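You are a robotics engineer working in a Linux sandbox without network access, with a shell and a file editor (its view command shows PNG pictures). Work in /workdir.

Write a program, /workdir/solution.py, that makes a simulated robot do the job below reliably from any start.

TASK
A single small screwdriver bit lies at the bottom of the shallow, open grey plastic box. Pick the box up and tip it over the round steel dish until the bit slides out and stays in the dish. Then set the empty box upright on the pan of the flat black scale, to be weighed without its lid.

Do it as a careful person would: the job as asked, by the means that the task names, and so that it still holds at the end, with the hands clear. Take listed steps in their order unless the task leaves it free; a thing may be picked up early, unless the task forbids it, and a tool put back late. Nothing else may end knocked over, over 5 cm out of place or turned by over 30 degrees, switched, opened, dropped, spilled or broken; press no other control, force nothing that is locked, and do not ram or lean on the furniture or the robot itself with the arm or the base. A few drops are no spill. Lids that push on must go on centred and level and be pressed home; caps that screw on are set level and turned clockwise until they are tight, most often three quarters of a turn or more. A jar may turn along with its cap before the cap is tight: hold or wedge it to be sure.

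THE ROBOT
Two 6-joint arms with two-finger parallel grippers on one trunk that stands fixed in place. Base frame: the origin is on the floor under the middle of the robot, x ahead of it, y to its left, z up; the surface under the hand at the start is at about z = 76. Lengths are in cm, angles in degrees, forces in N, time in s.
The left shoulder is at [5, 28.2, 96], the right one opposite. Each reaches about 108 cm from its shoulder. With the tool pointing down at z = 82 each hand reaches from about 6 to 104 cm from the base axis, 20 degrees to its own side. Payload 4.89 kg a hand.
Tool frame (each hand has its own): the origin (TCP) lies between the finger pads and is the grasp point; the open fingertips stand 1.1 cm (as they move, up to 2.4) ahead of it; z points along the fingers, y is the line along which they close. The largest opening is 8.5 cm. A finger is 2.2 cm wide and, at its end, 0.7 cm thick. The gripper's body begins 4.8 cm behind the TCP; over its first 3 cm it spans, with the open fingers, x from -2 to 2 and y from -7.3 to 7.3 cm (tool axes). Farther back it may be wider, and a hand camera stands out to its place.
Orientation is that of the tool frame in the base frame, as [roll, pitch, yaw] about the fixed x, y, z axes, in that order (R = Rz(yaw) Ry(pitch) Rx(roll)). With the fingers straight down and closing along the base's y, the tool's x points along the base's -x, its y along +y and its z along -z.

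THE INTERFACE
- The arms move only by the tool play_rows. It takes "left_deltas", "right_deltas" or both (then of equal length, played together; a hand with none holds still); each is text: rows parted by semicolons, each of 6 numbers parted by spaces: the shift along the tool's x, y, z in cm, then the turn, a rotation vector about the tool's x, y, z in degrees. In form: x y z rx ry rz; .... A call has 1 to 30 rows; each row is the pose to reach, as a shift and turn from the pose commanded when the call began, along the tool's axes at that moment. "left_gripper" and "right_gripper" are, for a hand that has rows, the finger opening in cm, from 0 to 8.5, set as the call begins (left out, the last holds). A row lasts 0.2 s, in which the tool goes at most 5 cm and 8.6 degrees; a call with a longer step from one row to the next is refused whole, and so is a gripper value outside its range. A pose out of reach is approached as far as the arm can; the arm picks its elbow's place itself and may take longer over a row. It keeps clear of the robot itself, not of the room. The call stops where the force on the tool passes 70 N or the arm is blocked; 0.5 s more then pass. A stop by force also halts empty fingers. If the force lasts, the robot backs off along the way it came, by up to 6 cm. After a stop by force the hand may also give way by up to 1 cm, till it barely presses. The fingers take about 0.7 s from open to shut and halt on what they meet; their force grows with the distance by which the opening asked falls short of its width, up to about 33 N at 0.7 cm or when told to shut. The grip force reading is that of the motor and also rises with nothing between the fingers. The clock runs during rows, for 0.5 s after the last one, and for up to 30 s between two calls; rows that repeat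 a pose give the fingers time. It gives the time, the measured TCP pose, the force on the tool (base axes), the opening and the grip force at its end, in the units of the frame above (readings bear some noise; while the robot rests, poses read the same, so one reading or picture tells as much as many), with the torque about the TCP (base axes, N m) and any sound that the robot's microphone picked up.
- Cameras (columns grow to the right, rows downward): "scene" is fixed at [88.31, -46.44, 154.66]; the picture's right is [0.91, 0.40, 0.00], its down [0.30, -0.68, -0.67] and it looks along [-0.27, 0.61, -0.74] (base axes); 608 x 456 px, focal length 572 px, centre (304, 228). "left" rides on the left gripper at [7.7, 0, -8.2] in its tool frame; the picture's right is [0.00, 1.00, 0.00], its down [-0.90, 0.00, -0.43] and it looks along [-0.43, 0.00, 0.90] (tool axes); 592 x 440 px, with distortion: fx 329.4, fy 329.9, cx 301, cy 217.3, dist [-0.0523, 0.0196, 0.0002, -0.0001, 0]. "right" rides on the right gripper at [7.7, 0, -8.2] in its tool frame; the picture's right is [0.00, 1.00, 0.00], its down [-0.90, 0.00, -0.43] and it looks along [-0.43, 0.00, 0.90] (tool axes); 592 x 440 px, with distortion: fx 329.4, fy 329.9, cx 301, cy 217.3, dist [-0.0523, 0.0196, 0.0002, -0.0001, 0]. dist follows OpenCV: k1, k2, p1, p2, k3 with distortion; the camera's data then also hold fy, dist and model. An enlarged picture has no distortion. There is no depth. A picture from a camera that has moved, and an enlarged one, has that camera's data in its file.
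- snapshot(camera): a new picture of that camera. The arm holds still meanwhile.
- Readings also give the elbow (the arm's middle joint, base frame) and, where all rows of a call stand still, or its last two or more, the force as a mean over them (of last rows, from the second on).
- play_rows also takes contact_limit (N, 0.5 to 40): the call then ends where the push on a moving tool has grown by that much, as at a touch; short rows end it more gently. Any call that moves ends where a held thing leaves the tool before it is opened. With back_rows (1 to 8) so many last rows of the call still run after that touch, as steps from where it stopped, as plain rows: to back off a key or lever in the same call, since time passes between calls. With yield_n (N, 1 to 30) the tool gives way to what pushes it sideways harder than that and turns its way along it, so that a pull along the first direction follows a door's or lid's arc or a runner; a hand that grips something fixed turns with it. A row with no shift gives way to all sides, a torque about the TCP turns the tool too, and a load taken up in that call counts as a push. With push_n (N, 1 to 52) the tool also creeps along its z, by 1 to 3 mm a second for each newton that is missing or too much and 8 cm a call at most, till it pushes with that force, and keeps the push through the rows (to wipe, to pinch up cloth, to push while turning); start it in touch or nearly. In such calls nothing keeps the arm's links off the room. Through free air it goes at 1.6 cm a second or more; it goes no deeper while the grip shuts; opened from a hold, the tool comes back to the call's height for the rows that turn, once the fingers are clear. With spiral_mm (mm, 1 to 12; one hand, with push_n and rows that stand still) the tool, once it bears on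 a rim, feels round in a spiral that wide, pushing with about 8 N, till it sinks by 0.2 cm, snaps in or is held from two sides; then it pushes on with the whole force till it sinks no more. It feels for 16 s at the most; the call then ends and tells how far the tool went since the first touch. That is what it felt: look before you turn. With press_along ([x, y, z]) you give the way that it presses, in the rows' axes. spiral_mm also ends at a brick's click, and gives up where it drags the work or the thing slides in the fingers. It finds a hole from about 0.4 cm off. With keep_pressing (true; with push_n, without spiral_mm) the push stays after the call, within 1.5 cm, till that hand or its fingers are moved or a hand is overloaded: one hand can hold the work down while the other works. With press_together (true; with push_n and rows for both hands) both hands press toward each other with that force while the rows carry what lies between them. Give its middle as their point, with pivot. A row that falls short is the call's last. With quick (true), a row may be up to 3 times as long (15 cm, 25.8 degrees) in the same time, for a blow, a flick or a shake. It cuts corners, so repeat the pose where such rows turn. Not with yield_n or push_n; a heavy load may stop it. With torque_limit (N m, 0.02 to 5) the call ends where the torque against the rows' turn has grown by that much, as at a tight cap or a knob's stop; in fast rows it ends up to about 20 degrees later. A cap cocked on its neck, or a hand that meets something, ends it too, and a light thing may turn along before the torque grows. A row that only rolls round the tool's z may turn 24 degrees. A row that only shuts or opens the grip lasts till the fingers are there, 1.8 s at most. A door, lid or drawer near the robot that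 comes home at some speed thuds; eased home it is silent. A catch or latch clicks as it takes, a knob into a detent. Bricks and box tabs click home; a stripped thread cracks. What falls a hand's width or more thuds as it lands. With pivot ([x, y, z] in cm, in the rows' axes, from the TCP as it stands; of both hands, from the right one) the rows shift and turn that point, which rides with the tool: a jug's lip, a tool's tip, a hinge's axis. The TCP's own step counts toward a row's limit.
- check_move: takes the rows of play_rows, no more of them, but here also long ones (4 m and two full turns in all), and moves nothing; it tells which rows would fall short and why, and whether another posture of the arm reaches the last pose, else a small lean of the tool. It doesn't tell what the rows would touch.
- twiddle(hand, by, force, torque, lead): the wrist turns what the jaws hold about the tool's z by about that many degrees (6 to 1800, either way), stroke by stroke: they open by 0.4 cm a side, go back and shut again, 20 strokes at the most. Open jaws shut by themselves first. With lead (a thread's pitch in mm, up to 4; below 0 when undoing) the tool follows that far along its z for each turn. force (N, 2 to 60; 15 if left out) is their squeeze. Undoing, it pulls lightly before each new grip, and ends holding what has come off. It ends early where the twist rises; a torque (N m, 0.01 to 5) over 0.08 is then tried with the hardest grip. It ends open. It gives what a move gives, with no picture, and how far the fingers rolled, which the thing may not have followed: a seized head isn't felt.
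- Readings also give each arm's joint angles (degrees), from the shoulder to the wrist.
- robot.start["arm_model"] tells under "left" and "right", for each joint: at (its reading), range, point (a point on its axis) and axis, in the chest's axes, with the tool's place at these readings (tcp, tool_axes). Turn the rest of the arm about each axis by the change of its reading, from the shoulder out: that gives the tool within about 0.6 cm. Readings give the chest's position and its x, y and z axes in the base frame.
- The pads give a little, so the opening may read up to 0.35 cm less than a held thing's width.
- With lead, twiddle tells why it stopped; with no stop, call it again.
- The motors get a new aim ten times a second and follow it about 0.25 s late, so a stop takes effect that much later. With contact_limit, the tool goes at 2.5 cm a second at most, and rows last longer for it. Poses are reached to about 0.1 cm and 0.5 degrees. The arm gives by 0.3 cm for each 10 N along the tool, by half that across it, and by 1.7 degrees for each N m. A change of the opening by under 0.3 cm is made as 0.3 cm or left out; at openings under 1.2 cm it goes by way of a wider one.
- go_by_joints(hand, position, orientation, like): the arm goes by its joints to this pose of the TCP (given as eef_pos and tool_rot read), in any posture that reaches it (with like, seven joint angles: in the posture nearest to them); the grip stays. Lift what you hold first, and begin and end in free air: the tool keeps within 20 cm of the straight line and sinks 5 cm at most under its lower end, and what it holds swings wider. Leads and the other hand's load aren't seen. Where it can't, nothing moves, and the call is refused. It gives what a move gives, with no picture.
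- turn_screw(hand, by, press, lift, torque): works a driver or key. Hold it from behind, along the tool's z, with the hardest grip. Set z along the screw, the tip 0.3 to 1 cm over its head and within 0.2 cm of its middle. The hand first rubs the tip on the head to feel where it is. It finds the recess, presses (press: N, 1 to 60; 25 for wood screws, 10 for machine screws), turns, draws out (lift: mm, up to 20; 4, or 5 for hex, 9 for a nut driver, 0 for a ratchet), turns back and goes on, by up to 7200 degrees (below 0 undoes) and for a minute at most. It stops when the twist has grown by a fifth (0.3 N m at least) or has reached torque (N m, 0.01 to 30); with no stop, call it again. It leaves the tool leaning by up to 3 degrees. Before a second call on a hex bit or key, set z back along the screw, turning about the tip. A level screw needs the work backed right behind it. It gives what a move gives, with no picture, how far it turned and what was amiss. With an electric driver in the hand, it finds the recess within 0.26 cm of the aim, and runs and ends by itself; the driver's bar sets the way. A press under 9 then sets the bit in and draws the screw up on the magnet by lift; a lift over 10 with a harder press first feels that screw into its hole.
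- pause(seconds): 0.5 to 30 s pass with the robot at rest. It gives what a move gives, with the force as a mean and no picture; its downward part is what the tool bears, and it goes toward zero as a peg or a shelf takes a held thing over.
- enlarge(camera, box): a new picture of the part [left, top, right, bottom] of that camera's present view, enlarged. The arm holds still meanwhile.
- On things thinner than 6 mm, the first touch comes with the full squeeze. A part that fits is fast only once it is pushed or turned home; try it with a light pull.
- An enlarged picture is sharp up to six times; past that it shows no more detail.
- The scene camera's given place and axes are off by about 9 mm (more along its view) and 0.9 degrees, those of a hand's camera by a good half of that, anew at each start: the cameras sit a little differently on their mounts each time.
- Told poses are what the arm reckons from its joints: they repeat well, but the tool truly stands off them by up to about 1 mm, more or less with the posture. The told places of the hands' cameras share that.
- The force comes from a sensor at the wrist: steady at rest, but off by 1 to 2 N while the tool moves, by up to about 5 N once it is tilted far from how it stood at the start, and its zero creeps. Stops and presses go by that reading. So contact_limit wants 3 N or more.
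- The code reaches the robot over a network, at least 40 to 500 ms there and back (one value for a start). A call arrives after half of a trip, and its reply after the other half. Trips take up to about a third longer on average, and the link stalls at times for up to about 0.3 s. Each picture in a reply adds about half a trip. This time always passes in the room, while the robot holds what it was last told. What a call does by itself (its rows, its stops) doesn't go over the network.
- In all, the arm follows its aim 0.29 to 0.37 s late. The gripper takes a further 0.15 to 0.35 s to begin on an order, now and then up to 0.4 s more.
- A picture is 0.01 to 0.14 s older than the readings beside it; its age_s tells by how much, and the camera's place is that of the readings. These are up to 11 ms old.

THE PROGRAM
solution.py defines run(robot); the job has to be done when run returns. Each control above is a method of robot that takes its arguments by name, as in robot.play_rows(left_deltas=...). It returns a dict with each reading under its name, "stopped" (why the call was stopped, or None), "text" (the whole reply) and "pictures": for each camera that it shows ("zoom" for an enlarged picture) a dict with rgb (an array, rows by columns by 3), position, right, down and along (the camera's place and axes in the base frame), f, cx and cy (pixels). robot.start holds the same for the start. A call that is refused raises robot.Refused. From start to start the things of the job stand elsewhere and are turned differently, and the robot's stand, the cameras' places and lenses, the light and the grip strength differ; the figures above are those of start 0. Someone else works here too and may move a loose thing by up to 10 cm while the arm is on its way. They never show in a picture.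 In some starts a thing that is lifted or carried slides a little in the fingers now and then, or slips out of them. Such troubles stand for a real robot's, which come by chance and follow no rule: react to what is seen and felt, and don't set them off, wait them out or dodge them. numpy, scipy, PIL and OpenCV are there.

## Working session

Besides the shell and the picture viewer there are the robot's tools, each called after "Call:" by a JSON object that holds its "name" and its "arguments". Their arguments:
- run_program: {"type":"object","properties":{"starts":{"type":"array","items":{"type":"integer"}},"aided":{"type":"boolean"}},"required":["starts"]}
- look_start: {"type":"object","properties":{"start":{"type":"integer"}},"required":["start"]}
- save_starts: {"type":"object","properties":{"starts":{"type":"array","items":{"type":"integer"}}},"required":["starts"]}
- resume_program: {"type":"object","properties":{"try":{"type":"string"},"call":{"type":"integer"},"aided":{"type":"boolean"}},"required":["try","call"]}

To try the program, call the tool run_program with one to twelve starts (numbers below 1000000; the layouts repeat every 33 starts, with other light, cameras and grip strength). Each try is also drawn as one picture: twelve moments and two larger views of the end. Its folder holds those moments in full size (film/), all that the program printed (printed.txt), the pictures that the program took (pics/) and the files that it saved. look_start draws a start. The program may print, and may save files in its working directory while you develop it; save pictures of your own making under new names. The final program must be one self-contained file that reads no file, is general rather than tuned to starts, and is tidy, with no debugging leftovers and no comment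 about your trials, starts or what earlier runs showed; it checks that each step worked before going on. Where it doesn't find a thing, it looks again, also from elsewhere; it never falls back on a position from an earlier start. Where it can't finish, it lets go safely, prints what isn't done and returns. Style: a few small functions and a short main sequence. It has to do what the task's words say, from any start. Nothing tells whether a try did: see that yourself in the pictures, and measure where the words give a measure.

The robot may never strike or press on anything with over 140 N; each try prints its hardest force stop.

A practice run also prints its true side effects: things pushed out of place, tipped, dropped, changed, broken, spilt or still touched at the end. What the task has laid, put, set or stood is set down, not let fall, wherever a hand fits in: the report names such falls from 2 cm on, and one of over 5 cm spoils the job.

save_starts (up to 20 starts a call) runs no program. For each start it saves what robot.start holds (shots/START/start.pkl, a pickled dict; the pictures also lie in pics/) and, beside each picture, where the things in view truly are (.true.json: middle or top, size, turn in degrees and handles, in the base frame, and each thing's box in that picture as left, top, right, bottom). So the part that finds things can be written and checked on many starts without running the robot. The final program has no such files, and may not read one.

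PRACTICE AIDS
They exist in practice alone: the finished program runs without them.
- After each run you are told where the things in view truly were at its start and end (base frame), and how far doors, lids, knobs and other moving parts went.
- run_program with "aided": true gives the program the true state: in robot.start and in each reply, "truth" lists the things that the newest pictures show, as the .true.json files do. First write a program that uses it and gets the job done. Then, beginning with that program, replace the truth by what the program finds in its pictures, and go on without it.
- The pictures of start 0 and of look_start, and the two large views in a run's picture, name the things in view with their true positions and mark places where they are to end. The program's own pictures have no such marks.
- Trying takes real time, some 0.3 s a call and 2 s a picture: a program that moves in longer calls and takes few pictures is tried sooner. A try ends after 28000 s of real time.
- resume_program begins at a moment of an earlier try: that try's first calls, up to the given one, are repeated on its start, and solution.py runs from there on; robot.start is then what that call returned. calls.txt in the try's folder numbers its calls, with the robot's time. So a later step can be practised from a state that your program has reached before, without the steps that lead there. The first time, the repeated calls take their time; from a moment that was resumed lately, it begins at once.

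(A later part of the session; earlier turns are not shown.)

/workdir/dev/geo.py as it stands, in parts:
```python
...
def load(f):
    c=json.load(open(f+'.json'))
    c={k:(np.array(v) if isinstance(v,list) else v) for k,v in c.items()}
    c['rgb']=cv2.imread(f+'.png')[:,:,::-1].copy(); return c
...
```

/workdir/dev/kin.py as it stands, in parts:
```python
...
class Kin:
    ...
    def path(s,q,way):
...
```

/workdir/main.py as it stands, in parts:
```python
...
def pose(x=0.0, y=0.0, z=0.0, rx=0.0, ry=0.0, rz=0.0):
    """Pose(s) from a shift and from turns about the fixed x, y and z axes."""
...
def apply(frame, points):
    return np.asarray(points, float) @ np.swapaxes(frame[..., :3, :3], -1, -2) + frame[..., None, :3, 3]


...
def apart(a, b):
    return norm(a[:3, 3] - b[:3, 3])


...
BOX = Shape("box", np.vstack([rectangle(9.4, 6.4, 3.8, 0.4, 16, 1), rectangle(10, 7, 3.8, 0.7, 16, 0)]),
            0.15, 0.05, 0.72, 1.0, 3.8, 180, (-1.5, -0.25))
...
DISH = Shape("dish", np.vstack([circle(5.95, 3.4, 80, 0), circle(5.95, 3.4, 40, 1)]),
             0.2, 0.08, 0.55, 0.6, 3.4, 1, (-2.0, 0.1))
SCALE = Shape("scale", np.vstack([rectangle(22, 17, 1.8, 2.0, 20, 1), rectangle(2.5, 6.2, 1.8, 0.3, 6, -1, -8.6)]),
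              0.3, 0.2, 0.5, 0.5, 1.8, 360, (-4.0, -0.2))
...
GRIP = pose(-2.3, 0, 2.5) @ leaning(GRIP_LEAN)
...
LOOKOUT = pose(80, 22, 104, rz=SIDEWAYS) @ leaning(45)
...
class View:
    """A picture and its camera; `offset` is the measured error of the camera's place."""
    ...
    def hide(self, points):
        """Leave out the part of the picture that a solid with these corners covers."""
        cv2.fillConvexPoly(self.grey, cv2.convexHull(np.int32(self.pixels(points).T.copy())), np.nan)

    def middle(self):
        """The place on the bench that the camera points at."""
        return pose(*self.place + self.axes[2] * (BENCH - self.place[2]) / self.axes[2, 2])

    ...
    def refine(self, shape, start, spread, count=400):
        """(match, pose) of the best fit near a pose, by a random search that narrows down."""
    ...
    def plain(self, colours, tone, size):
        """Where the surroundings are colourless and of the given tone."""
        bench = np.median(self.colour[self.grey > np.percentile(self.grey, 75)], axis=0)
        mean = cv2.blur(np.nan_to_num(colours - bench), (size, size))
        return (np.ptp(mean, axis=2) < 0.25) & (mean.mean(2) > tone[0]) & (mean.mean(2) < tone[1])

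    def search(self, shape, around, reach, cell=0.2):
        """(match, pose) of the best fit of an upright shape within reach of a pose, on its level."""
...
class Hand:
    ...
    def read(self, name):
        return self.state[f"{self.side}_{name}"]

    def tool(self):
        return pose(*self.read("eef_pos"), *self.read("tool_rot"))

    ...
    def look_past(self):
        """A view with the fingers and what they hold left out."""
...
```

Call:
{"name": "run_program", "arguments": {"starts": [21,22,23,24,25,26,27,28,29,30], "aided": true}}

```text
start 21: the program crashed; ended at 18 s after 12 calls; force stops 0; side effects: none; picture: runs/010_start21/film.png
truly, at the start (base frame, cm): grey project box middle [78.0, -14.0, 78.0], turned -90.0 degrees; steel parts dish middle [95.0, -10.0, 77.7], turned -90.0 degrees; parts scale pan top [84.8, 4.5, 77.8], turned -90.0 degrees; screen cleaner bottle trigger middle [49.0, -12.9, 94.0], turned to -0.0 degrees (shut 0.0, open 20.0); screen cleaner bottle middle [49.0, -16.0, 87.2], turned -90.0 degrees; lid middle [50.0, -3.0, 88.7], turned -90.0 degrees; fan rotor middle [77.0, -28.0, 77.4], turned to -0.0 degrees (shut 0.0, open 360.0); computer fan middle [77.2, -28.0, 77.3], turned -100.0 degrees; alcohol bottle middle [50.0, -3.0, 82.6], turned -90.0 degrees; usb stick middle [75.0, -39.0, 76.4], turned -60.0 degrees; project box lid middle [55.0, -50.0, 76.5], turned -90.0 degrees; rinsing glass middle [53.0, 7.0, 80.6], turned -90.0 degrees; screwdriver bit middle [78.0, -14.0, 76.7], turned -90.0 degrees; parts scale tare button middle [74.4, -1.0, 77.9], slid to -0.0 (shut 0.0, open 0.2); flux brush middle [86.0, -21.3, 76.8], turned 0.0 degrees; repair board middle [89.0, -28.0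, 76.9], turned -82.0 degrees
truly, at the end (base frame, cm): grey project box middle [78.0, -14.0, 78.0], turned -90.0 degrees; steel parts dish middle [95.0, -10.0, 77.7], turned -90.0 degrees; parts scale pan top [84.8, 4.5, 77.8], turned -90.0 degrees; screen cleaner bottle trigger middle [49.0, -12.9, 94.0], turned to -0.0 degrees (shut 0.0, open 20.0); screen cleaner bottle middle [49.0, -16.0, 87.2], turned -90.0 degrees; lid middle [50.0, -3.0, 88.7], turned -90.0 degrees; parts scale middle [83.0, 4.5, 76.9], turned -90.0 degrees; parts scale tare button middle [74.4, -1.0, 77.9], slid to -0.0 (shut 0.0, open 0.2); fan rotor middle [77.0, -28.0, 77.4], turned to -0.0 degrees (shut 0.0, open 360.0); computer fan middle [77.2, -28.0, 77.3], turned -100.0 degrees; alcohol bottle middle [50.0, -3.0, 82.6], turned -90.0 degrees; usb stick middle [75.0, -39.0, 76.4], turned -60.0 degrees; project box lid middle [55.0, -50.0, 76.5], turned -90.0 degrees; marker pen middle [100.0, 4.0, 76.9], turned -80.0 degrees; screwdriver bit middle [78.0, -14.0, 76.7], turned -90.0 degrees; top left parts cabinet drawer middle [116.3, 6.5, 100.8], slid to 0.0 (shut 0.0, open 12.5)
truly, parts that move: screen cleaner bottle trigger turns from 0 (shut) to 20 (open) degrees: -0 at the start, -0 to -0 on the way, -0 at the end; fan rotor turns from 0 (shut) to 360 (open) degrees: -0 at the start, -0 to -0 on the way, -0 at the end; parts scale tare button slides from 0 (shut) to 2 (open) mm: -0 at the start, -0 to -0 on the way, -0 at the end; top left parts cabinet drawer slides from 0 (shut) to 125 (open) mm: 0 at the start, 0 to 0 on the way, 0 at the end; top white drawer unit drawer slides from 0 (shut) to 475 (open) mm: 0 at the start, 0 to 0 on the way, 0 at the end; second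 left parts cabinet drawer slides from 0 (shut) to 125 (open) mm: 0 at the start, 0 to 0 on the way, 0 at the end
  return _methods._mean(a, axis=axis, dtype=dtype,
  ret = um.true_divide(
Traceback (most recent call last):
  File "solution.py", line 585, in run
    try: _run(spy)
         ~~~~^^^^^
  File "solution.py", line 614, in _run
    job = Job(robot); job.survey(); job.pick_up()
                      ~~~~~~~~~~^^
  File "solution.py", line 422, in survey
    self.locate(shape)
    ~~~~~~~~~~~^^^^^^^
  File "solution.py", line 415, in locate
    raise Setback(f"the {shape.name} was not found")
<run_path>.Setback: the scale was not found

start 22: the program crashed; ended at 19 s after 12 calls; force stops 0; side effects: none; picture: runs/010_start22/film.png
truly, at the start (base frame, cm): grey project box middle [73.0, -14.0, 78.0], turned -90.0 degrees; steel parts dish middle [90.0, -10.0, 77.7], turned -90.0 degrees; parts scale pan top [79.8, 4.5, 77.8], turned -90.0 degrees; screen cleaner bottle trigger middle [44.0, -12.9, 94.0], turned to -0.0 degrees (shut 0.0, open 20.0); lid middle [45.0, -3.0, 88.7], turned -90.0 degrees; screen cleaner bottle middle [44.0, -16.0, 87.2], turned -90.0 degrees; rinsing glass middle [48.0, 7.0, 80.6], turned -90.0 degrees; alcohol bottle middle [45.0, -3.0, 82.6], turned -90.0 degrees; parts scale tare button middle [69.4, -1.0, 77.9], slid to -0.0 (shut 0.0, open 0.2); parts scale middle [78.0, 4.5, 76.9], turned -90.0 degrees; project box lid middle [50.0, -50.0, 76.5], turned -90.0 degrees; fan rotor middle [72.0, -28.0, 77.4], turned to -0.0 degrees (shut 0.0, open 360.0); computer fan middle [72.2, -28.0, 77.3], turned -100.0 degrees; usb stick middle [70.0, -39.0, 76.4], turned -60.0 degrees; screwdriver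 bit middle [73.0, -14.0, 76.7], turned -90.0 degrees
truly, at the end (base frame, cm): grey project box middle [73.0, -14.0, 78.0], turned -90.0 degrees; steel parts dish middle [90.0, -10.0, 77.7], turned -90.0 degrees; parts scale pan top [79.8, 4.5, 77.8], turned -90.0 degrees; screen cleaner bottle trigger middle [44.0, -12.9, 94.0], turned to -0.0 degrees (shut 0.0, open 20.0); screen cleaner bottle middle [44.0, -16.0, 87.2], turned -90.0 degrees; parts scale middle [78.0, 4.5, 76.9], turned -90.0 degrees; lid middle [45.0, -3.0, 88.7], turned -90.0 degrees; top left parts cabinet drawer middle [111.3, 6.5, 100.8], slid to 0.0 (shut 0.0, open 12.5); marker pen middle [95.0, 4.0, 76.9], turned -80.0 degrees; parts scale tare button middle [69.4, -1.0, 77.9], slid to -0.0 (shut 0.0, open 0.2); second left parts cabinet drawer middle [111.3, 6.5, 93.5], slid to 0.0 (shut 0.0, open 12.5); third left parts cabinet drawer middle [111.3, 6.5, 86.2], slid to 0.0 (shut 0.0, open 12.5); alcohol bottle middle [45.0, -3.0, 82.6], turned -90.0 degrees; top white drawer unit drawer middle [82.9, 40.0, 68.4], slid to 0.0 (shut 0.0, open 47.5); top second parts cabinet drawer middle [111.3, -3.2, 100.8], slid to 0.0 (shut 0.0, open 12.5); project box lid middle [50.0, -50.0, 76.5], turned -90.0 degrees
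truly, parts that move: screen cleaner bottle trigger turns from 0 (shut) to 20 (open) degrees: -0 at the start, -0 to -0 on the way, -0 at the end; parts scale tare button slides from 0 (shut) to 2 (open) mm: -0 at the start, -0 to -0 on the way, -0 at the end; fan rotor turns from 0 (shut) to 360 (open) degrees: -0 at the start, -0 to -0 on the way, -0 at the end; top left parts cabinet drawer slides from 0 (shut) to 125 (open) mm: 0 at the start, 0 to 0 on the way, 0 at the end; second left parts cabinet drawer slides from 0 (shut) to 125 (open) mm: 0 at the start, 0 to 0 on the way, 0 at the end; third left parts cabinet drawer slides from 0 (shut) to 125 (open) mm: 0 at the start, 0 to 0 on the way, 0 at the end; top white drawer unit drawer slides from 0 (shut) to 475 (open) mm: 0 at the start, 0 to 0 on the way, 0 at the end; top second parts cabinet drawer slides from 0 (shut) to 125 (open) mm: 0 at the start, 0 to 0 on the way, 0 at the end
  return _methods._mean(a, axis=axis, dtype=dtype,
  ret = um.true_divide(
Traceback (most recent call last):
  File "solution.py", line 585, in run
    try: _run(spy)
         ~~~~^^^^^
  File "solution.py", line 614, in _run
    job = Job(robot); job.survey(); job.pick_up()
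                      ~~~~~~~~~~^^
  File "solution.py", line 422, in survey
    self.locate(shape)
    ~~~~~~~~~~~^^^^^^^
  File "solution.py", line 415, in locate
    raise Setback(f"the {shape.name} was not found")
<run_path>.Setback: the scale was not found

start 23: the program crashed; ended at 17 s after 12 calls; force stops 0; side effects: none; picture: runs/010_start23/film.png
truly, at the start (base frame, cm): grey project box middle [83.0, -9.0, 78.0], turned -90.0 degrees; steel parts dish middle [100.0, -5.0, 77.7], turned -90.0 degrees; parts scale pan top [89.8, 9.5, 77.8], turned -90.0 degrees; screen cleaner bottle middle [54.0, -11.0, 87.2], turned -90.0 degrees; lid middle [55.0, 2.0, 88.7], turned -90.0 degrees; rinsing glass middle [58.0, 12.0, 80.6], turned -90.0 degrees; project box lid middle [60.0, -45.0, 76.5], turned -90.0 degrees; usb stick middle [80.0, -34.0, 76.4], turned -60.0 degrees; alcohol bottle middle [55.0, 2.0, 82.6], turned -90.0 degrees; fan rotor middle [82.0, -23.0, 77.4], turned to -0.0 degrees (shut 0.0, open 360.0); computer fan middle [82.2, -23.0, 77.3], turned -100.0 degrees; screwdriver bit middle [83.0, -9.0, 76.7], turned -90.0 degrees
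truly, at the end (base frame, cm): grey project box middle [83.0, -9.0, 78.0], turned -90.0 degrees; steel parts dish middle [100.0, -5.0, 77.7], turned -90.0 degrees; parts scale pan top [89.8, 9.5, 77.8], turned -90.0 degrees; screen cleaner bottle trigger middle [54.0, -7.9, 94.0], turned to -0.0 degrees (shut 0.0, open 20.0); screen cleaner bottle middle [54.0, -11.0, 87.2], turned -90.0 degrees; parts scale middle [88.0, 9.5, 76.9], turned -90.0 degrees; parts scale tare button middle [79.4, 4.0, 77.9], slid to -0.0 (shut 0.0, open 0.2); rinsing glass middle [58.0, 12.0, 80.6], turned -90.0 degrees; lid middle [55.0, 2.0, 88.7], turned -90.0 degrees; project box lid middle [60.0, -45.0, 76.5], turned -90.0 degrees; usb stick middle [80.0, -34.0, 76.4], turned -60.0 degrees; fan rotor middle [82.0, -23.0, 77.4], turned to -0.0 degrees (shut 0.0, open 360.0); computer fan middle [82.2, -23.0, 77.3], turned -100.0 degrees; alcohol bottle middle [55.0, 2.0, 82.6], turned -90.0 degrees; marker pen middle [105.0, 9.0, 76.9], turned -80.0 degrees; screwdriver bit middle [83.0, -9.0, 76.7], turned -90.0 degrees
truly, parts that move: fan rotor turns from 0 (shut) to 360 (open) degrees: -0 at the start, -0 to -0 on the way, -0 at the end; parts scale tare button slides from 0 (shut) to 2 (open) mm: -0 at the start, -0 to -0 on the way, -0 at the end; top left parts cabinet drawer slides from 0 (shut) to 125 (open) mm: 0 at the start, 0 to 0 on the way, 0 at the end; screen cleaner bottle trigger turns from 0 (shut) to 20 (open) degrees: -0 at the start, -0 to -0 on the way, -0 at the end; second left parts cabinet drawer slides from 0 (shut) to 125 (open) mm: 0 at the start, 0 to 0 on the way, 0 at the end
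  return _methods._mean(a, axis=axis, dtype=dtype,
  ret = um.true_divide(
Traceback (most recent call last):
  File "solution.py", line 585, in run
    try: _run(spy)
         ~~~~^^^^^
  File "solution.py", line 614, in _run
    job = Job(robot); job.survey(); job.pick_up()
                      ~~~~~~~~~~^^
  File "solution.py", line 422, in survey
    self.locate(shape)
    ~~~~~~~~~~~^^^^^^^
  File "solution.py", line 415, in locate
    raise Setback(f"the {shape.name} was not found")
<run_path>.Setback: the scale was not found

start 24: the program crashed; ended at 19 s after 12 calls; force stops 0; side effects: none; picture: runs/010_start24/film.png
truly, at the start (base frame, cm): grey project box middle [83.0, -4.0, 78.0], turned -90.0 degrees; steel parts dish middle [100.0, 0.0, 77.7], turned -90.0 degrees; parts scale pan top [89.8, 14.5, 77.8], turned -90.0 degrees; screen cleaner bottle trigger middle [54.0, -2.9, 94.0], turned to -0.0 degrees (shut 0.0, open 20.0); screen cleaner bottle middle [54.0, -6.0, 87.2], turned -90.0 degrees; lid middle [55.0, 7.0, 88.7], turned -90.0 degrees; rinsing glass middle [58.0, 17.0, 80.6], turned -90.0 degrees; alcohol bottle middle [55.0, 7.0, 82.6], turned -90.0 degrees; project box lid middle [60.0, -40.0, 76.5], turned -90.0 degrees
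truly, at the end (base frame, cm): grey project box middle [83.0, -4.0, 78.0], turned -90.0 degrees; steel parts dish middle [100.0, 0.0, 77.7], turned -90.0 degrees; parts scale pan top [89.8, 14.5, 77.8], turned -90.0 degrees; screen cleaner bottle trigger middle [54.0, -2.9, 94.0], turned to -0.0 degrees (shut 0.0, open 20.0); parts scale middle [88.0, 14.5, 76.9], turned -90.0 degrees; parts scale tare button middle [79.4, 9.0, 77.9], slid to -0.0 (shut 0.0, open 0.2); screen cleaner bottle middle [54.0, -6.0, 87.2], turned -90.0 degrees; lid middle [55.0, 7.0, 88.7], turned -90.0 degrees; rinsing glass middle [58.0, 17.0, 80.6], turned -90.0 degrees; alcohol bottle middle [55.0, 7.0, 82.6], turned -90.0 degrees; screwdriver bit middle [83.0, -4.0, 76.7], turned -90.0 degrees; marker pen middle [105.0, 14.0, 76.9], turned -80.0 degrees; top left parts cabinet drawer middle [121.3, 16.5, 100.8], slid to 0.0 (shut 0.0, open 12.5); project box lid middle [60.0, -40.0, 76.5], turned -90.0 degrees; second left parts cabinet drawer middle [121.3, 16.5, 93.5], slid to 0.0 (shut 0.0, open 12.5); top second parts cabinet drawer middle [121.3, 6.8, 100.8], slid to 0.0 (shut 0.0, open 12.5)
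truly, parts that move: screen cleaner bottle trigger turns from 0 (shut) to 20 (open) degrees: -0 at the start, -0 to -0 on the way, -0 at the end; parts scale tare button slides from 0 (shut) to 2 (open) mm: -0 at the start, -0 to -0 on the way, -0 at the end; top left parts cabinet drawer slides from 0 (shut) to 125 (open) mm: 0 at the start, 0 to 0 on the way, 0 at the end; second left parts cabinet drawer slides from 0 (shut) to 125 (open) mm: 0 at the start, 0 to 0 on the way, 0 at the end; top second parts cabinet drawer slides from 0 (shut) to 125 (open) mm: 0 at the start, 0 to 0 on the way, 0 at the end; fan rotor turns from 0 (shut) to 360 (open) degrees: -0 at the start, -0 to -0 on the way, -0 at the end
  return _methods._mean(a, axis=axis, dtype=dtype,
  ret = um.true_divide(
Traceback (most recent call last):
  File "solution.py", line 585, in run
    try: _run(spy)
         ~~~~^^^^^
  File "solution.py", line 614, in _run
    job = Job(robot); job.survey(); job.pick_up()
                      ~~~~~~~~~~^^
  File "solution.py", line 422, in survey
    self.locate(shape)
    ~~~~~~~~~~~^^^^^^^
  File "solution.py", line 415, in locate
    raise Setback(f"the {shape.name} was not found")
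<run_path>.Setback: the scale was not found

start 25: the program crashed; ended at 21 s after 12 calls; force stops 0; side effects: none; picture: runs/010_start25/film.png
truly, at the start (base frame, cm): grey project box middle [73.0, -9.0, 78.0], turned -90.0 degrees; steel parts dish middle [90.0, -5.0, 77.7], turned -90.0 degrees; parts scale pan top [79.8, 9.5, 77.8], turned -90.0 degrees; screen cleaner bottle trigger middle [44.0, -7.9, 94.0], turned to -0.0 degrees (shut 0.0, open 20.0); lid middle [45.0, 2.0, 88.7], turned -90.0 degrees; rinsing glass middle [48.0, 12.0, 80.6], turned -90.0 degrees; alcohol bottle middle [45.0, 2.0, 82.6], turned -90.0 degrees; screen cleaner bottle middle [44.0, -11.0, 87.2], turned -90.0 degrees; parts scale tare button middle [69.4, 4.0, 77.9], slid to -0.0 (shut 0.0, open 0.2); parts scale middle [78.0, 9.5, 76.9], turned -90.0 degrees; fan rotor middle [72.0, -23.0, 77.4], turned to -0.0 degrees (shut 0.0, open 360.0); computer fan middle [72.2, -23.0, 77.3], turned -100.0 degrees
truly, at the end (base frame, cm): grey project box middle [73.0, -9.0, 78.0], turned -90.0 degrees; steel parts dish middle [90.0, -5.0, 77.7], turned -90.0 degrees; parts scale pan top [79.8, 9.5, 77.8], turned -90.0 degrees; screen cleaner bottle trigger middle [44.0, -7.9, 94.0], turned to -0.0 degrees (shut 0.0, open 20.0); parts scale middle [78.0, 9.5, 76.9], turned -90.0 degrees; top left parts cabinet drawer middle [111.3, 11.6, 100.8], slid to 0.0 (shut 0.0, open 12.5); parts scale tare button middle [69.4, 4.0, 77.9], slid to -0.0 (shut 0.0, open 0.2); marker pen middle [95.0, 9.0, 76.9], turned -80.0 degrees; screen cleaner bottle middle [44.0, -11.0, 87.2], turned -90.0 degrees; second left parts cabinet drawer middle [111.3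, 11.6, 93.5], slid to 0.0 (shut 0.0, open 12.5); lid middle [45.0, 2.0, 88.7], turned -90.0 degrees; top second parts cabinet drawer middle [111.3, 1.9, 100.8], slid to 0.0 (shut 0.0, open 12.5); third left parts cabinet drawer middle [111.3, 11.6, 86.2], slid to 0.0 (shut 0.0, open 12.5); second second parts cabinet drawer middle [111.3, 1.9, 93.5], slid to 0.0 (shut 0.0, open 12.5); third second parts cabinet drawer middle [111.3, 1.9, 86.2], slid to 0.0 (shut 0.0, open 12.5); alcohol bottle middle [45.0, 2.0, 82.6], turned -90.0 degrees
truly, parts that move: screen cleaner bottle trigger turns from 0 (shut) to 20 (open) degrees: -0 at the start, -0 to -0 on the way, -0 at the end; parts scale tare button slides from 0 (shut) to 2 (open) mm: -0 at the start, -0 to -0 on the way, -0 at the end; fan rotor turns from 0 (shut) to 360 (open) degrees: -0 at the start, -0 to -0 on the way, -0 at the end; top left parts cabinet drawer slides from 0 (shut) to 125 (open) mm: 0 at the start, 0 to 0 on the way, 0 at the end; second left parts cabinet drawer slides from 0 (shut) to 125 (open) mm: 0 at the start, 0 to 0 on the way, 0 at the end; top second parts cabinet drawer slides from 0 (shut) to 125 (open) mm: 0 at the start, 0 to 0 on the way, 0 at the end; third left parts cabinet drawer slides from 0 (shut) to 125 (open) mm: 0 at the start, 0 to 0 on the way, 0 at the end; second second parts cabinet drawer slides from 0 (shut) to 125 (open) mm: 0 at the start, 0 to 0 on the way, 0 at the end
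  return _methods._mean(a, axis=axis, dtype=dtype,
  ret = um.true_divide(
Traceback (most recent call last):
  File "solution.py", line 585, in run
    try: _run(spy)
         ~~~~^^^^^
  File "solution.py", line 614, in _run
    job = Job(robot); job.survey(); job.pick_up()
                      ~~~~~~~~~~^^
  File "solution.py", line 422, in survey
    self.locate(shape)
    ~~~~~~~~~~~^^^^^^^
  File "solution.py", line 415, in locate
    raise Setback(f"the {shape.name} was not found")
<run_path>.Setback: the scale was not found

start 26: the program crashed; ended at 19 s after 12 calls; force stops 0; side effects: none; picture: runs/010_start26/film.png
truly, at the start (base frame, cm): grey project box middle [78.0, -9.0, 78.0], turned -90.0 degrees; steel parts dish middle [95.0, -5.0, 77.7], turned -90.0 degrees; parts scale pan top [84.8, 9.5, 77.8], turned -90.0 degrees; screen cleaner bottle trigger middle [49.0, -7.9, 94.0], turned to -0.0 degrees (shut 0.0, open 20.0); lid middle [50.0, 2.0, 88.7], turned -90.0 degrees; screen cleaner bottle middle [49.0, -11.0, 87.2], turned -90.0 degrees; rinsing glass middle [53.0, 12.0, 80.6], turned -90.0 degrees; alcohol bottle middle [50.0, 2.0, 82.6], turned -90.0 degrees; project box lid middle [55.0, -45.0, 76.5], turned -90.0 degrees; usb stick middle [75.0, -34.0, 76.4], turned -60.0 degrees; fan rotor middle [77.0, -23.0, 77.4], turned to -0.0 degrees (shut 0.0, open 360.0); computer fan middle [77.2, -23.0, 77.3], turned -100.0 degrees; parts scale tare button middle [74.4, 4.0, 77.9], slid to -0.0 (shut 0.0, open 0.2)
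truly, at the end (base frame, cm): grey project box middle [78.0, -9.0, 78.0], turned -90.0 degrees; steel parts dish middle [95.0, -5.0, 77.7], turned -90.0 degrees; parts scale pan top [84.8, 9.5, 77.8], turned -90.0 degrees; screen cleaner bottle trigger middle [49.0, -7.9, 94.0], turned to -0.0 degrees (shut 0.0, open 20.0); parts scale middle [83.0, 9.5, 76.9], turned -90.0 degrees; screen cleaner bottle middle [49.0, -11.0, 87.2], turned -90.0 degrees; parts scale tare button middle [74.4, 4.0, 77.9], slid to -0.0 (shut 0.0, open 0.2); project box lid middle [55.0, -45.0, 76.5], turned -90.0 degrees; marker pen middle [100.0, 9.0, 76.9], turned -80.0 degrees; lid middle [50.0, 2.0, 88.7], turned -90.0 degrees; rinsing glass middle [53.0, 12.0, 80.6], turned -90.0 degrees; usb stick middle [75.0, -34.0, 76.4], turned -60.0 degrees; fan rotor middle [77.0, -23.0, 77.4], turned to -0.0 degrees (shut 0.0, open 360.0); computer fan middle [77.2, -23.0, 77.3], turned -100.0 degrees; screwdriver bit middle [78.0, -9.0, 76.7], turned -90.0 degrees; alcohol bottle middle [50.0, 2.0, 82.6], turned -90.0 degrees
truly, parts that move: screen cleaner bottle trigger turns from 0 (shut) to 20 (open) degrees: -0 at the start, -0 to -0 on the way, -0 at the end; fan rotor turns from 0 (shut) to 360 (open) degrees: -0 at the start, -0 to -0 on the way, -0 at the end; parts scale tare button slides from 0 (shut) to 2 (open) mm: -0 at the start, -0 to -0 on the way, -0 at the end; second left parts cabinet drawer slides from 0 (shut) to 125 (open) mm: 0 at the start, 0 to 0 on the way, 0 at the end; third left parts cabinet drawer slides from 0 (shut) to 125 (open) mm: 0 at the start, 0 to 0 on the way, 0 at the end; second second parts cabinet drawer slides from 0 (shut) to 125 (open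) mm: 0 at the start, 0 to 0 on the way, 0 at the end
  return _methods._mean(a, axis=axis, dtype=dtype,
  ret = um.true_divide(
Traceback (most recent call last):
  File "solution.py", line 585, in run
    try: _run(spy)
         ~~~~^^^^^
  File "solution.py", line 614, in _run
    job = Job(robot); job.survey(); job.pick_up()
                      ~~~~~~~~~~^^
  File "solution.py", line 422, in survey
    self.locate(shape)
    ~~~~~~~~~~~^^^^^^^
  File "solution.py", line 415, in locate
    raise Setback(f"the {shape.name} was not found")
<run_path>.Setback: the scale was not found

start 27: the program crashed; ended at 19 s after 12 calls; force stops 0; side effects: none; picture: runs/010_start27/film.png
truly, at the start (base frame, cm): grey project box middle [83.0, -4.0, 78.0], turned -90.0 degrees; steel parts dish middle [100.0, 0.0, 77.7], turned -90.0 degrees; parts scale pan top [89.8, 14.5, 77.8], turned -90.0 degrees; lid middle [55.0, 7.0, 88.7], turned -90.0 degrees; screen cleaner bottle trigger middle [54.0, -2.9, 94.0], turned to -0.0 degrees (shut 0.0, open 20.0); rinsing glass middle [58.0, 17.0, 80.6], turned -90.0 degrees; alcohol bottle middle [55.0, 7.0, 82.6], turned -90.0 degrees; screen cleaner bottle middle [54.0, -6.0, 87.2], turned -90.0 degrees; parts scale tare button middle [79.4, 9.0, 77.9], slid to -0.0 (shut 0.0, open 0.2); project box lid middle [60.0, -40.0, 76.5], turned -90.0 degrees; parts scale middle [88.0, 14.5, 76.9], turned -90.0 degrees; usb stick middle [80.0, -29.0, 76.4], turned -60.0 degrees
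truly, at the end (base frame, cm): grey project box middle [83.0, -4.0, 78.0], turned -90.0 degrees; steel parts dish middle [100.0, 0.0, 77.7], turned -90.0 degrees; parts scale pan top [89.8, 14.5, 77.8], turned -90.0 degrees; parts scale middle [88.0, 14.5, 76.9], turned -90.0 degrees; parts scale tare button middle [79.4, 9.0, 77.9], slid to -0.0 (shut 0.0, open 0.2); screen cleaner bottle trigger middle [54.0, -2.9, 94.0], turned to -0.0 degrees (shut 0.0, open 20.0); lid middle [55.0, 7.0, 88.7], turned -90.0 degrees; rinsing glass middle [58.0, 17.0, 80.6], turned -90.0 degrees; screen cleaner bottle middle [54.0, -6.0, 87.2], turned -90.0 degrees; alcohol bottle middle [55.0, 7.0, 82.6], turned -90.0 degrees; screwdriver bit middle [83.0, -4.0, 76.7], turned -90.0 degrees; marker pen middle [105.0, 14.0, 76.9], turned -80.0 degrees; project box lid middle [60.0, -40.0, 76.5], turned -90.0 degrees; top left parts cabinet drawer middle [121.3, 16.5, 100.8], slid to 0.0 (shut 0.0, open 12.5); second left parts cabinet drawer middle [121.3, 16.5, 93.5], slid to 0.0 (shut 0.0, open 12.5); top second parts cabinet drawer middle [121.3, 6.8, 100.8], slid to 0.0 (shut 0.0, open 12.5)
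truly, parts that move: screen cleaner bottle trigger turns from 0 (shut) to 20 (open) degrees: -0 at the start, -0 to -0 on the way, -0 at the end; parts scale tare button slides from 0 (shut) to 2 (open) mm: -0 at the start, -0 to -0 on the way, -0 at the end; top left parts cabinet drawer slides from 0 (shut) to 125 (open) mm: 0 at the start, 0 to 0 on the way, 0 at the end; second left parts cabinet drawer slides from 0 (shut) to 125 (open) mm: 0 at the start, 0 to 0 on the way, 0 at the end; top second parts cabinet drawer slides from 0 (shut) to 125 (open) mm: 0 at the start, 0 to 0 on the way, 0 at the end; fan rotor turns from 0 (shut) to 360 (open) degrees: -0 at the start, -0 to -0 on the way, -0 at the end
  return _methods._mean(a, axis=axis, dtype=dtype,
  ret = um.true_divide(
Traceback (most recent call last):
  File "solution.py", line 585, in run
    try: _run(spy)
         ~~~~^^^^^
  File "solution.py", line 614, in _run
    job = Job(robot); job.survey(); job.pick_up()
                      ~~~~~~~~~~^^
  File "solution.py", line 422, in survey
    self.locate(shape)
    ~~~~~~~~~~~^^^^^^^
  File "solution.py", line 415, in locate
    raise Setback(f"the {shape.name} was not found")
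<run_path>.Setback: the scale was not found

start 28: the program crashed; ended at 22 s after 12 calls; force stops 0; side effects: none; picture: runs/010_start28/film.png
truly, at the start (base frame, cm): grey project box middle [73.0, -9.0, 78.0], turned -90.0 degrees; steel parts dish middle [90.0, -5.0, 77.7], turned -90.0 degrees; parts scale pan top [79.8, 9.5, 77.8], turned -90.0 degrees; screen cleaner bottle trigger middle [44.0, -7.9, 94.0], turned to -0.0 degrees (shut 0.0, open 20.0); screen cleaner bottle middle [44.0, -11.0, 87.2], turned -90.0 degrees; lid middle [45.0, 2.0, 88.7], turned -90.0 degrees; rinsing glass middle [48.0, 12.0, 80.6], turned -90.0 degrees; alcohol bottle middle [45.0, 2.0, 82.6], turned -90.0 degrees; fan rotor middle [72.0, -23.0, 77.4], turned to -0.0 degrees (shut 0.0, open 360.0); computer fan middle [72.2, -23.0, 77.3], turned -100.0 degrees; parts scale tare button middle [69.4, 4.0, 77.9], slid to -0.0 (shut 0.0, open 0.2); screwdriver bit middle [73.0, -9.0, 76.7], turned -90.0 degrees; usb stick middle [70.0, -34.0, 76.4], turned -60.0 degrees; project box lid middle [50.0, -45.0, 76.5], turned -90.0 degrees; parts scale middle [78.0, 9.5, 76.9], turned -90.0 degrees; flux brush middle [81.0, -16.3, 76.8], turned 0.0 degrees
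truly, at the end (base frame, cm): grey project box middle [73.0, -9.0, 78.0], turned -90.0 degrees; steel parts dish middle [90.0, -5.0, 77.7], turned -90.0 degrees; parts scale pan top [79.8, 9.5, 77.8], turned -90.0 degrees; screen cleaner bottle trigger middle [44.0, -7.9, 94.0], turned to -0.0 degrees (shut 0.0, open 20.0); screen cleaner bottle middle [44.0, -11.0, 87.2], turned -90.0 degrees; parts scale middle [78.0, 9.5, 76.9], turned -90.0 degrees; lid middle [45.0, 2.0, 88.7], turned -90.0 degrees; parts scale tare button middle [69.4, 4.0, 77.9], slid to -0.0 (shut 0.0, open 0.2); marker pen middle [95.0, 9.0, 76.9], turned -80.0 degrees; second left parts cabinet drawer middle [111.3, 11.5, 93.5], slid to 0.0 (shut 0.0, open 12.5); alcohol bottle middle [45.0, 2.0, 82.6], turned -90.0 degrees; top second parts cabinet drawer middle [111.3, 1.8, 100.8], slid to 0.0 (shut 0.0, open 12.5); third left parts cabinet drawer middle [111.3, 11.5, 86.2], slid to 0.0 (shut 0.0, open 12.5); fan rotor middle [72.0, -23.0, 77.4], turned to -0.0 degrees (shut 0.0, open 360.0); computer fan middle [72.2, -23.0, 77.3], turned -100.0 degrees; second second parts cabinet drawer middle [111.3, 1.8, 93.5], slid to 0.0 (shut 0.0, open 12.5)
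truly, parts that move: screen cleaner bottle trigger turns from 0 (shut) to 20 (open) degrees: -0 at the start, -0 to -0 on the way, -0 at the end; fan rotor turns from 0 (shut) to 360 (open) degrees: -0 at the start, -0 to -0 on the way, -0 at the end; parts scale tare button slides from 0 (shut) to 2 (open) mm: -0 at the start, -0 to -0 on the way, -0 at the end; top second parts cabinet drawer slides from 0 (shut) to 125 (open) mm: 0 at the start, 0 to 0 on the way, 0 at the end; third second parts cabinet drawer slides from 0 (shut) to 125 (open) mm: 0 at the start, 0 to 0 on the way, 0 at the end; second left parts cabinet drawer slides from 0 (shut) to 125 (open) mm: 0 at the start, 0 to 0 on the way, 0 at the end; third left parts cabinet drawer slides from 0 (shut) to 125 (open) mm: 0 at the start, 0 to 0 on the way, 0 at the end; second second parts cabinet drawer slides from 0 (shut) to 125 (open) mm: 0 at the start, 0 to 0 on the way, 0 at the end
  return _methods._mean(a, axis=axis, dtype=dtype,
  ret = um.true_divide(
Traceback (most recent call last):
  File "solution.py", line 585, in run
    try: _run(spy)
         ~~~~^^^^^
  File "solution.py", line 614, in _run
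    job = Job(robot); job.survey(); job.pick_up()
                      ~~~~~~~~~~^^
  File "solution.py", line 422, in survey
    self.locate(shape)
    ~~~~~~~~~~~^^^^^^^
  File "solution.py", line 415, in locate
    raise Setback(f"the {shape.name} was not found")
<run_path>.Setback: the scale was not found

start 29: the program crashed; ended at 21 s after 12 calls; force stops 0; side effects: none; picture: runs/010_start29/film.png
truly, at the start (base frame, cm): grey project box middle [78.0, -9.0, 78.0], turned -90.0 degrees; steel parts dish middle [95.0, -5.0, 77.7], turned -90.0 degrees; parts scale pan top [84.8, 9.5, 77.8], turned -90.0 degrees; lid middle [50.0, 2.0, 88.7], turned -90.0 degrees; screen cleaner bottle trigger middle [49.0, -7.9, 94.0], turned to -0.0 degrees (shut 0.0, open 20.0); rinsing glass middle [53.0, 12.0, 80.6], turned -90.0 degrees; alcohol bottle middle [50.0, 2.0, 82.6], turned -90.0 degrees; screen cleaner bottle middle [49.0, -11.0, 87.2], turned -90.0 degrees; parts scale tare button middle [74.4, 4.0, 77.9], slid to -0.0 (shut 0.0, open 0.2); fan rotor middle [77.0, -23.0, 77.4], turned to -0.0 degrees (shut 0.0, open 360.0); computer fan middle [77.2, -23.0, 77.3], turned -100.0 degrees
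truly, at the end (base frame, cm): grey project box middle [78.0, -9.0, 78.0], turned -90.0 degrees; steel parts dish middle [95.0, -5.0, 77.7], turned -90.0 degrees; parts scale pan top [84.8, 9.5, 77.8], turned -90.0 degrees; screen cleaner bottle trigger middle [49.0, -7.9, 94.0], turned to -0.0 degrees (shut 0.0, open 20.0); parts scale middle [83.0, 9.5, 76.9], turned -90.0 degrees; parts scale tare button middle [74.4, 4.0, 77.9], slid to -0.0 (shut 0.0, open 0.2); screen cleaner bottle middle [49.0, -11.0, 87.2], turned -90.0 degrees; marker pen middle [100.0, 9.0, 76.9], turned -80.0 degrees; lid middle [50.0, 2.0, 88.7], turned -90.0 degrees; top left parts cabinet drawer middle [116.3, 11.5, 100.8], slid to 0.0 (shut 0.0, open 12.5); rinsing glass middle [53.0, 12.0, 80.6], turned -90.0 degrees; second left parts cabinet drawer middle [116.3, 11.5, 93.5], slid to 0.0 (shut 0.0, open 12.5); screwdriver bit middle [78.0, -9.0, 76.7], turned -90.0 degrees; top second parts cabinet drawer middle [116.3, 1.8, 100.8], slid to 0.0 (shut 0.0, open 12.5); third left parts cabinet drawer middle [116.3, 11.5, 86.2], slid to 0.0 (shut 0.0, open 12.5); alcohol bottle middle [50.0, 2.0, 82.6], turned -90.0 degrees
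truly, parts that move: screen cleaner bottle trigger turns from 0 (shut) to 20 (open) degrees: -0 at the start, -0 to -0 on the way, -0 at the end; parts scale tare button slides from 0 (shut) to 2 (open) mm: -0 at the start, -0 to -0 on the way, -0 at the end; fan rotor turns from 0 (shut) to 360 (open) degrees: -0 at the start, -0 to -0 on the way, -0 at the end; top left parts cabinet drawer slides from 0 (shut) to 125 (open) mm: 0 at the start, 0 to 0 on the way, 0 at the end; second left parts cabinet drawer slides from 0 (shut) to 125 (open) mm: 0 at the start, 0 to 0 on the way, 0 at the end; top second parts cabinet drawer slides from 0 (shut) to 125 (open) mm: 0 at the start, 0 to 0 on the way, 0 at the end; third left parts cabinet drawer slides from 0 (shut) to 125 (open) mm: 0 at the start, 0 to 0 on the way, 0 at the end
  return _methods._mean(a, axis=axis, dtype=dtype,
  ret = um.true_divide(
Traceback (most recent call last):
  File "solution.py", line 585, in run
    try: _run(spy)
         ~~~~^^^^^
  File "solution.py", line 614, in _run
    job = Job(robot); job.survey(); job.pick_up()
                      ~~~~~~~~~~^^
  File "solution.py", line 422, in survey
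    self.locate(shape)
    ~~~~~~~~~~~^^^^^^^
  File "solution.py", line 415, in locate
    raise Setback(f"the {shape.name} was not found")
<run_path>.Setback: the scale was not found

start 30: the program crashed; ended at 22 s after 12 calls; force stops 0; side effects: none; picture: runs/010_start30/film.png
truly, at the start (base frame, cm): grey project box middle [73.0, -9.0, 78.0], turned -90.0 degrees; steel parts dish middle [90.0, -5.0, 77.7], turned -90.0 degrees; parts scale pan top [79.8, 9.5, 77.8], turned -90.0 degrees; screen cleaner bottle trigger middle [44.0, -7.9, 94.0], turned to -0.0 degrees (shut 0.0, open 20.0); screen cleaner bottle middle [44.0, -11.0, 87.2], turned -90.0 degrees; lid middle [45.0, 2.0, 88.7], turned -90.0 degrees; rinsing glass middle [48.0, 12.0, 80.6], turned -90.0 degrees; alcohol bottle middle [45.0, 2.0, 82.6], turned -90.0 degrees; fan rotor middle [72.0, -23.0, 77.4], turned to -0.0 degrees (shut 0.0, open 360.0); computer fan middle [72.2, -23.0, 77.3], turned -100.0 degrees; screwdriver bit middle [73.0, -9.0, 76.7], turned -90.0 degrees; usb stick middle [70.0, -34.0, 76.4], turned -60.0 degrees; parts scale tare button middle [69.4, 4.0, 77.9], slid to -0.0 (shut 0.0, open 0.2); project box lid middle [50.0, -45.0, 76.5], turned -90.0 degrees; flux brush middle [81.0, -16.3, 76.8], turned 0.0 degrees; parts scale middle [78.0, 9.5, 76.9], turned -90.0 degrees
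truly, at the end (base frame, cm): grey project box middle [73.0, -9.0, 78.0], turned -90.0 degrees; steel parts dish middle [90.0, -5.0, 77.7], turned -90.0 degrees; parts scale pan top [79.8, 9.5, 77.8], turned -90.0 degrees; screen cleaner bottle trigger middle [44.0, -7.9, 94.0], turned to -0.0 degrees (shut 0.0, open 20.0); screen cleaner bottle middle [44.0, -11.0, 87.2], turned -90.0 degrees; lid middle [45.0, 2.0, 88.7], turned -90.0 degrees; parts scale middle [78.0, 9.5, 76.9], turned -90.0 degrees; top left parts cabinet drawer middle [111.3, 11.6, 100.8], slid to 0.0 (shut 0.0, open 12.5); alcohol bottle middle [45.0, 2.0, 82.6], turned -90.0 degrees; parts scale tare button middle [69.4, 4.0, 77.9], slid to -0.0 (shut 0.0, open 0.2); marker pen middle [95.0, 9.0, 76.9], turned -80.0 degrees; second left parts cabinet drawer middle [111.3, 11.6, 93.5], slid to 0.0 (shut 0.0, open 12.5); fan rotor middle [72.0, -23.0, 77.4], turned to -0.0 degrees (shut 0.0, open 360.0); computer fan middle [72.2, -23.0, 77.3], turned -100.0 degrees; top second parts cabinet drawer middle [111.3, 1.9, 100.8], slid to 0.0 (shut 0.0, open 12.5); screwdriver bit middle [73.0, -9.0, 76.7], turned -90.0 degrees
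truly, parts that move: screen cleaner bottle trigger turns from 0 (shut) to 20 (open) degrees: -0 at the start, -0 to -0 on the way, -0 at the end; fan rotor turns from 0 (shut) to 360 (open) degrees: -0 at the start, -0 to -0 on the way, -0 at the end; parts scale tare button slides from 0 (shut) to 2 (open) mm: -0 at the start, -0 to -0 on the way, -0 at the end; top left parts cabinet drawer slides from 0 (shut) to 125 (open) mm: 0 at the start, 0 to 0 on the way, 0 at the end; top second parts cabinet drawer slides from 0 (shut) to 125 (open) mm: 0 at the start, 0 to 0 on the way, 0 at the end; third left parts cabinet drawer slides from 0 (shut) to 125 (open) mm: 0 at the start, 0 to 0 on the way, 0 at the end; second left parts cabinet drawer slides from 0 (shut) to 125 (open) mm: 0 at the start, 0 to 0 on the way, 0 at the end; second second parts cabinet drawer slides from 0 (shut) to 125 (open) mm: 0 at the start, 0 to 0 on the way, 0 at the end
  return _methods._mean(a, axis=axis, dtype=dtype,
  ret = um.true_divide(
Traceback (most recent call last):
  File "solution.py", line 585, in run
    try: _run(spy)
         ~~~~^^^^^
  File "solution.py", line 614, in _run
    job = Job(robot); job.survey(); job.pick_up()
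                      ~~~~~~~~~~^^
  File "solution.py", line 422, in survey
    self.locate(shape)
    ~~~~~~~~~~~^^^^^^^
  File "solution.py", line 415, in locate
    raise Setback(f"the {shape.name} was not found")
<run_path>.Setback: the scale was not found
```

```bash
cd /workdir && python3 - <<'E'
s=open('main.py').read()
s=s.replace("np.percentile(self.grey, 75)","np.nanpercentile(self.grey, 75)")
open('main.py','w').write(s)
E
cat > dev/off.py <<'E'
import sys,glob,pickle,re
sys.path.insert(0,'/workdir')
import main
from main import *
np.set_printoptions(precision=2,suppress=True,linewidth=170)
def cam_err(d,side):
    l=[x for x in open(d+'/trace.txt') if x.startswith('calibrate '+side)][0]
    return np.array([float(v) for v in re.findall(r'-?\d+\.?\d*',l.split('[')[1])])
class Fake(Hand):
    def __init__(s,side,st,pic,err,T):
        s.side,s.state,s.pic,s.camera_error=side,st,pic,err;s.aim=s.tool();s.held=None
        if 6.5<s.read('width')<7.5:
            nom=s.aim@inv(GRIP);s.held=inv(GRIP)@pose(*((inv(nom)@[*T['grey project box']['centre'],1])[:3]-[0,0,2]))
    def look(s): return View(s.pic,s.aim[:3,:3]@s.camera_error)
def frames(d):
    e={s:cam_err(d,s) for s in('left','right')}
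    for name,k,pics,st,T in pickle.load(open(d+'/log.pkl','rb')):
        if name=='snapshot' and k['camera']!='scene': yield Fake(k['camera'],st,pics[k['camera']],e[k['camera']],T),T
def true(T,n):
    t=T[{'box':'grey project box','dish':'steel parts dish','scale':'parts scale'}[n]]
    return pose(*t['centre'][:2],76 if n!='box' else t['centre'][2]-2,rz=t['yaw']+90*(n=='scale'))
E
cat > dev/t10.py <<'E'
from off import *
from multiprocessing import Pool
def one(d):
    out=[];seen=set()
    for h,T in frames(d):
        key=tuple(h.aim[:3,3].round(0))
        if h.side!='left' or key in seen or 'parts scale' not in T: continue
        seen.add(key);v=h.look_past();tilt=T['grey project box']['tilt']
        kind='lookout' if apart(h.aim,LOOKOUT)<1 else None
        if h.held is not None and 10<tilt<90: kind='tilt%d'%(tilt//30*30)
        if h.held is not None and tilt<5 and norm(np.subtract(T['grey project box']['centre'],T['parts scale']['centre'])[:2])<4: kind='overpan'
        if not kind: continue
        for sh in {'lookout':(DISH,SCALE,BOX),'overpan':(SCALE,)}.get(kind,(DISH,)):
            t=true(T,sh.name)
            s,p=v.search(sh,v.middle(),35) if kind=='lookout' else v.refine(sh,t,(.6,.6,0,0,0,2))
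            f=max(v.refine(sh,pose(4*np.cos(a),4*np.sin(a))@t,(.6,.6,0,0,0,2))[0] for a in np.arange(8)*np.pi/4+.2)
            out.append((kind+' '+sh.name,s,apart(p,t),f))
    return out
R=[x for o in Pool(2).map(one,sorted(glob.glob('/workdir/runs/00[89]_*')+glob.glob('/workdir/runs/010_*'))) for x in o]
for k in sorted({r[0] for r in R}):
    A=np.array([r[1:] for r in R if r[0]==k]);print(k,len(A),'true',np.sort(A[:,0])[[0,1,len(A)//2,-1]],'err',np.sort(A[:,1])[-2:],'false',np.sort(A[:,2])[-3:])
E
cd dev && OMP_NUM_THREADS=1 OPENBLAS_NUM_THREADS=1 python3 t10.py
```

```text
lookout box 13 true [0.81 0.81 0.87 0.92] err [0.82 1.19] false [0.91 0.92 0.92]
lookout dish 13 true [0.56 0.64 0.69 0.76] err [0.86 1.04] false [0.74 0.75 0.75]
lookout scale 13 true [0.53 0.64 0.71 0.76] err [0.49 0.62] false [0.74 0.75 0.76]
overpan scale 13 true [0.33 0.41 0.53 0.74] err [0.36 0.47] false [0.72 0.74 0.83]
tilt0 dish 12 true [0.67 0.69 0.76 0.89] err [0.37 0.38] false [0.8  0.81 0.82]
tilt30 dish 3 true [0.51 0.53 0.53 0.54] err [0.31 0.46] false [0.52 0.54 0.55]
tilt60 dish 11 true [0.29 0.34 0.4  0.46] err [0.55 0.86] false [0.41 0.42 0.49]
```

```bash
cd /workdir/dev && python3 - <<'E'
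s=open('t10.py').read()
s=s.replace("""            f=max(v.refine(sh,pose(4*np.cos(a),4*np.sin(a))@t,(.6,.6,0,0,0,2))[0] for a in np.arange(8)*np.pi/4+.2)
""","""            F=[v.refine(sh,pose(4*np.cos(a),4*np.sin(a))@t,(.6,.6,0,0,0,2)) for a in np.arange(8)*np.pi/4+.2]
            f=max([0]+[a for a,b in F if apart(b,t)>1.5])
            w=h.look_past();w.hide(apply(t,np.vstack([sh.edges[:,:3]*[1.15,1.15,z] for z in(0,1.1)])));g=w.search(sh,w.middle(),35)[0]
""").replace("apart(p,t),f))","apart(p,t),f,g))").replace("[-3:])","[-3:],'global',np.sort(A[:,3])[-3:])")
open('t10.py','w').write(s)
E
OMP_NUM_THREADS=1 OPENBLAS_NUM_THREADS=1 python3 t10.py
```

```text
lookout box 13 true [0.81 0.81 0.87 0.92] err [0.82 1.19] false [0.73 0.74 0.75] global [0.32 0.33 0.72]
lookout dish 13 true [0.56 0.64 0.69 0.76] err [0.86 1.04] false [0.52 0.52 0.52] global [0.41 0.42 0.43]
lookout scale 13 true [0.53 0.64 0.71 0.76] err [0.49 0.62] false [0.51 0.53 0.54] global [0.45 0.46 0.46]
overpan scale 13 true [0.33 0.41 0.53 0.74] err [0.36 0.47] false [0.51 0.52 0.52] global [0.19 0.2  0.2 ]
tilt0 dish 12 true [0.67 0.69 0.76 0.89] err [0.37 0.38] false [0.35 0.37 0.37] global [0.38 0.4  0.48]
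tilt30 dish 3 true [0.51 0.53 0.53 0.54] err [0.31 0.46] false [0.33 0.35 0.37] global [0.   0.1  0.41]
tilt60 dish 11 true [0.29 0.34 0.4  0.46] err [0.55 0.86] false [0.31 0.32 0.34] global [0.33 0.36 0.47]
```

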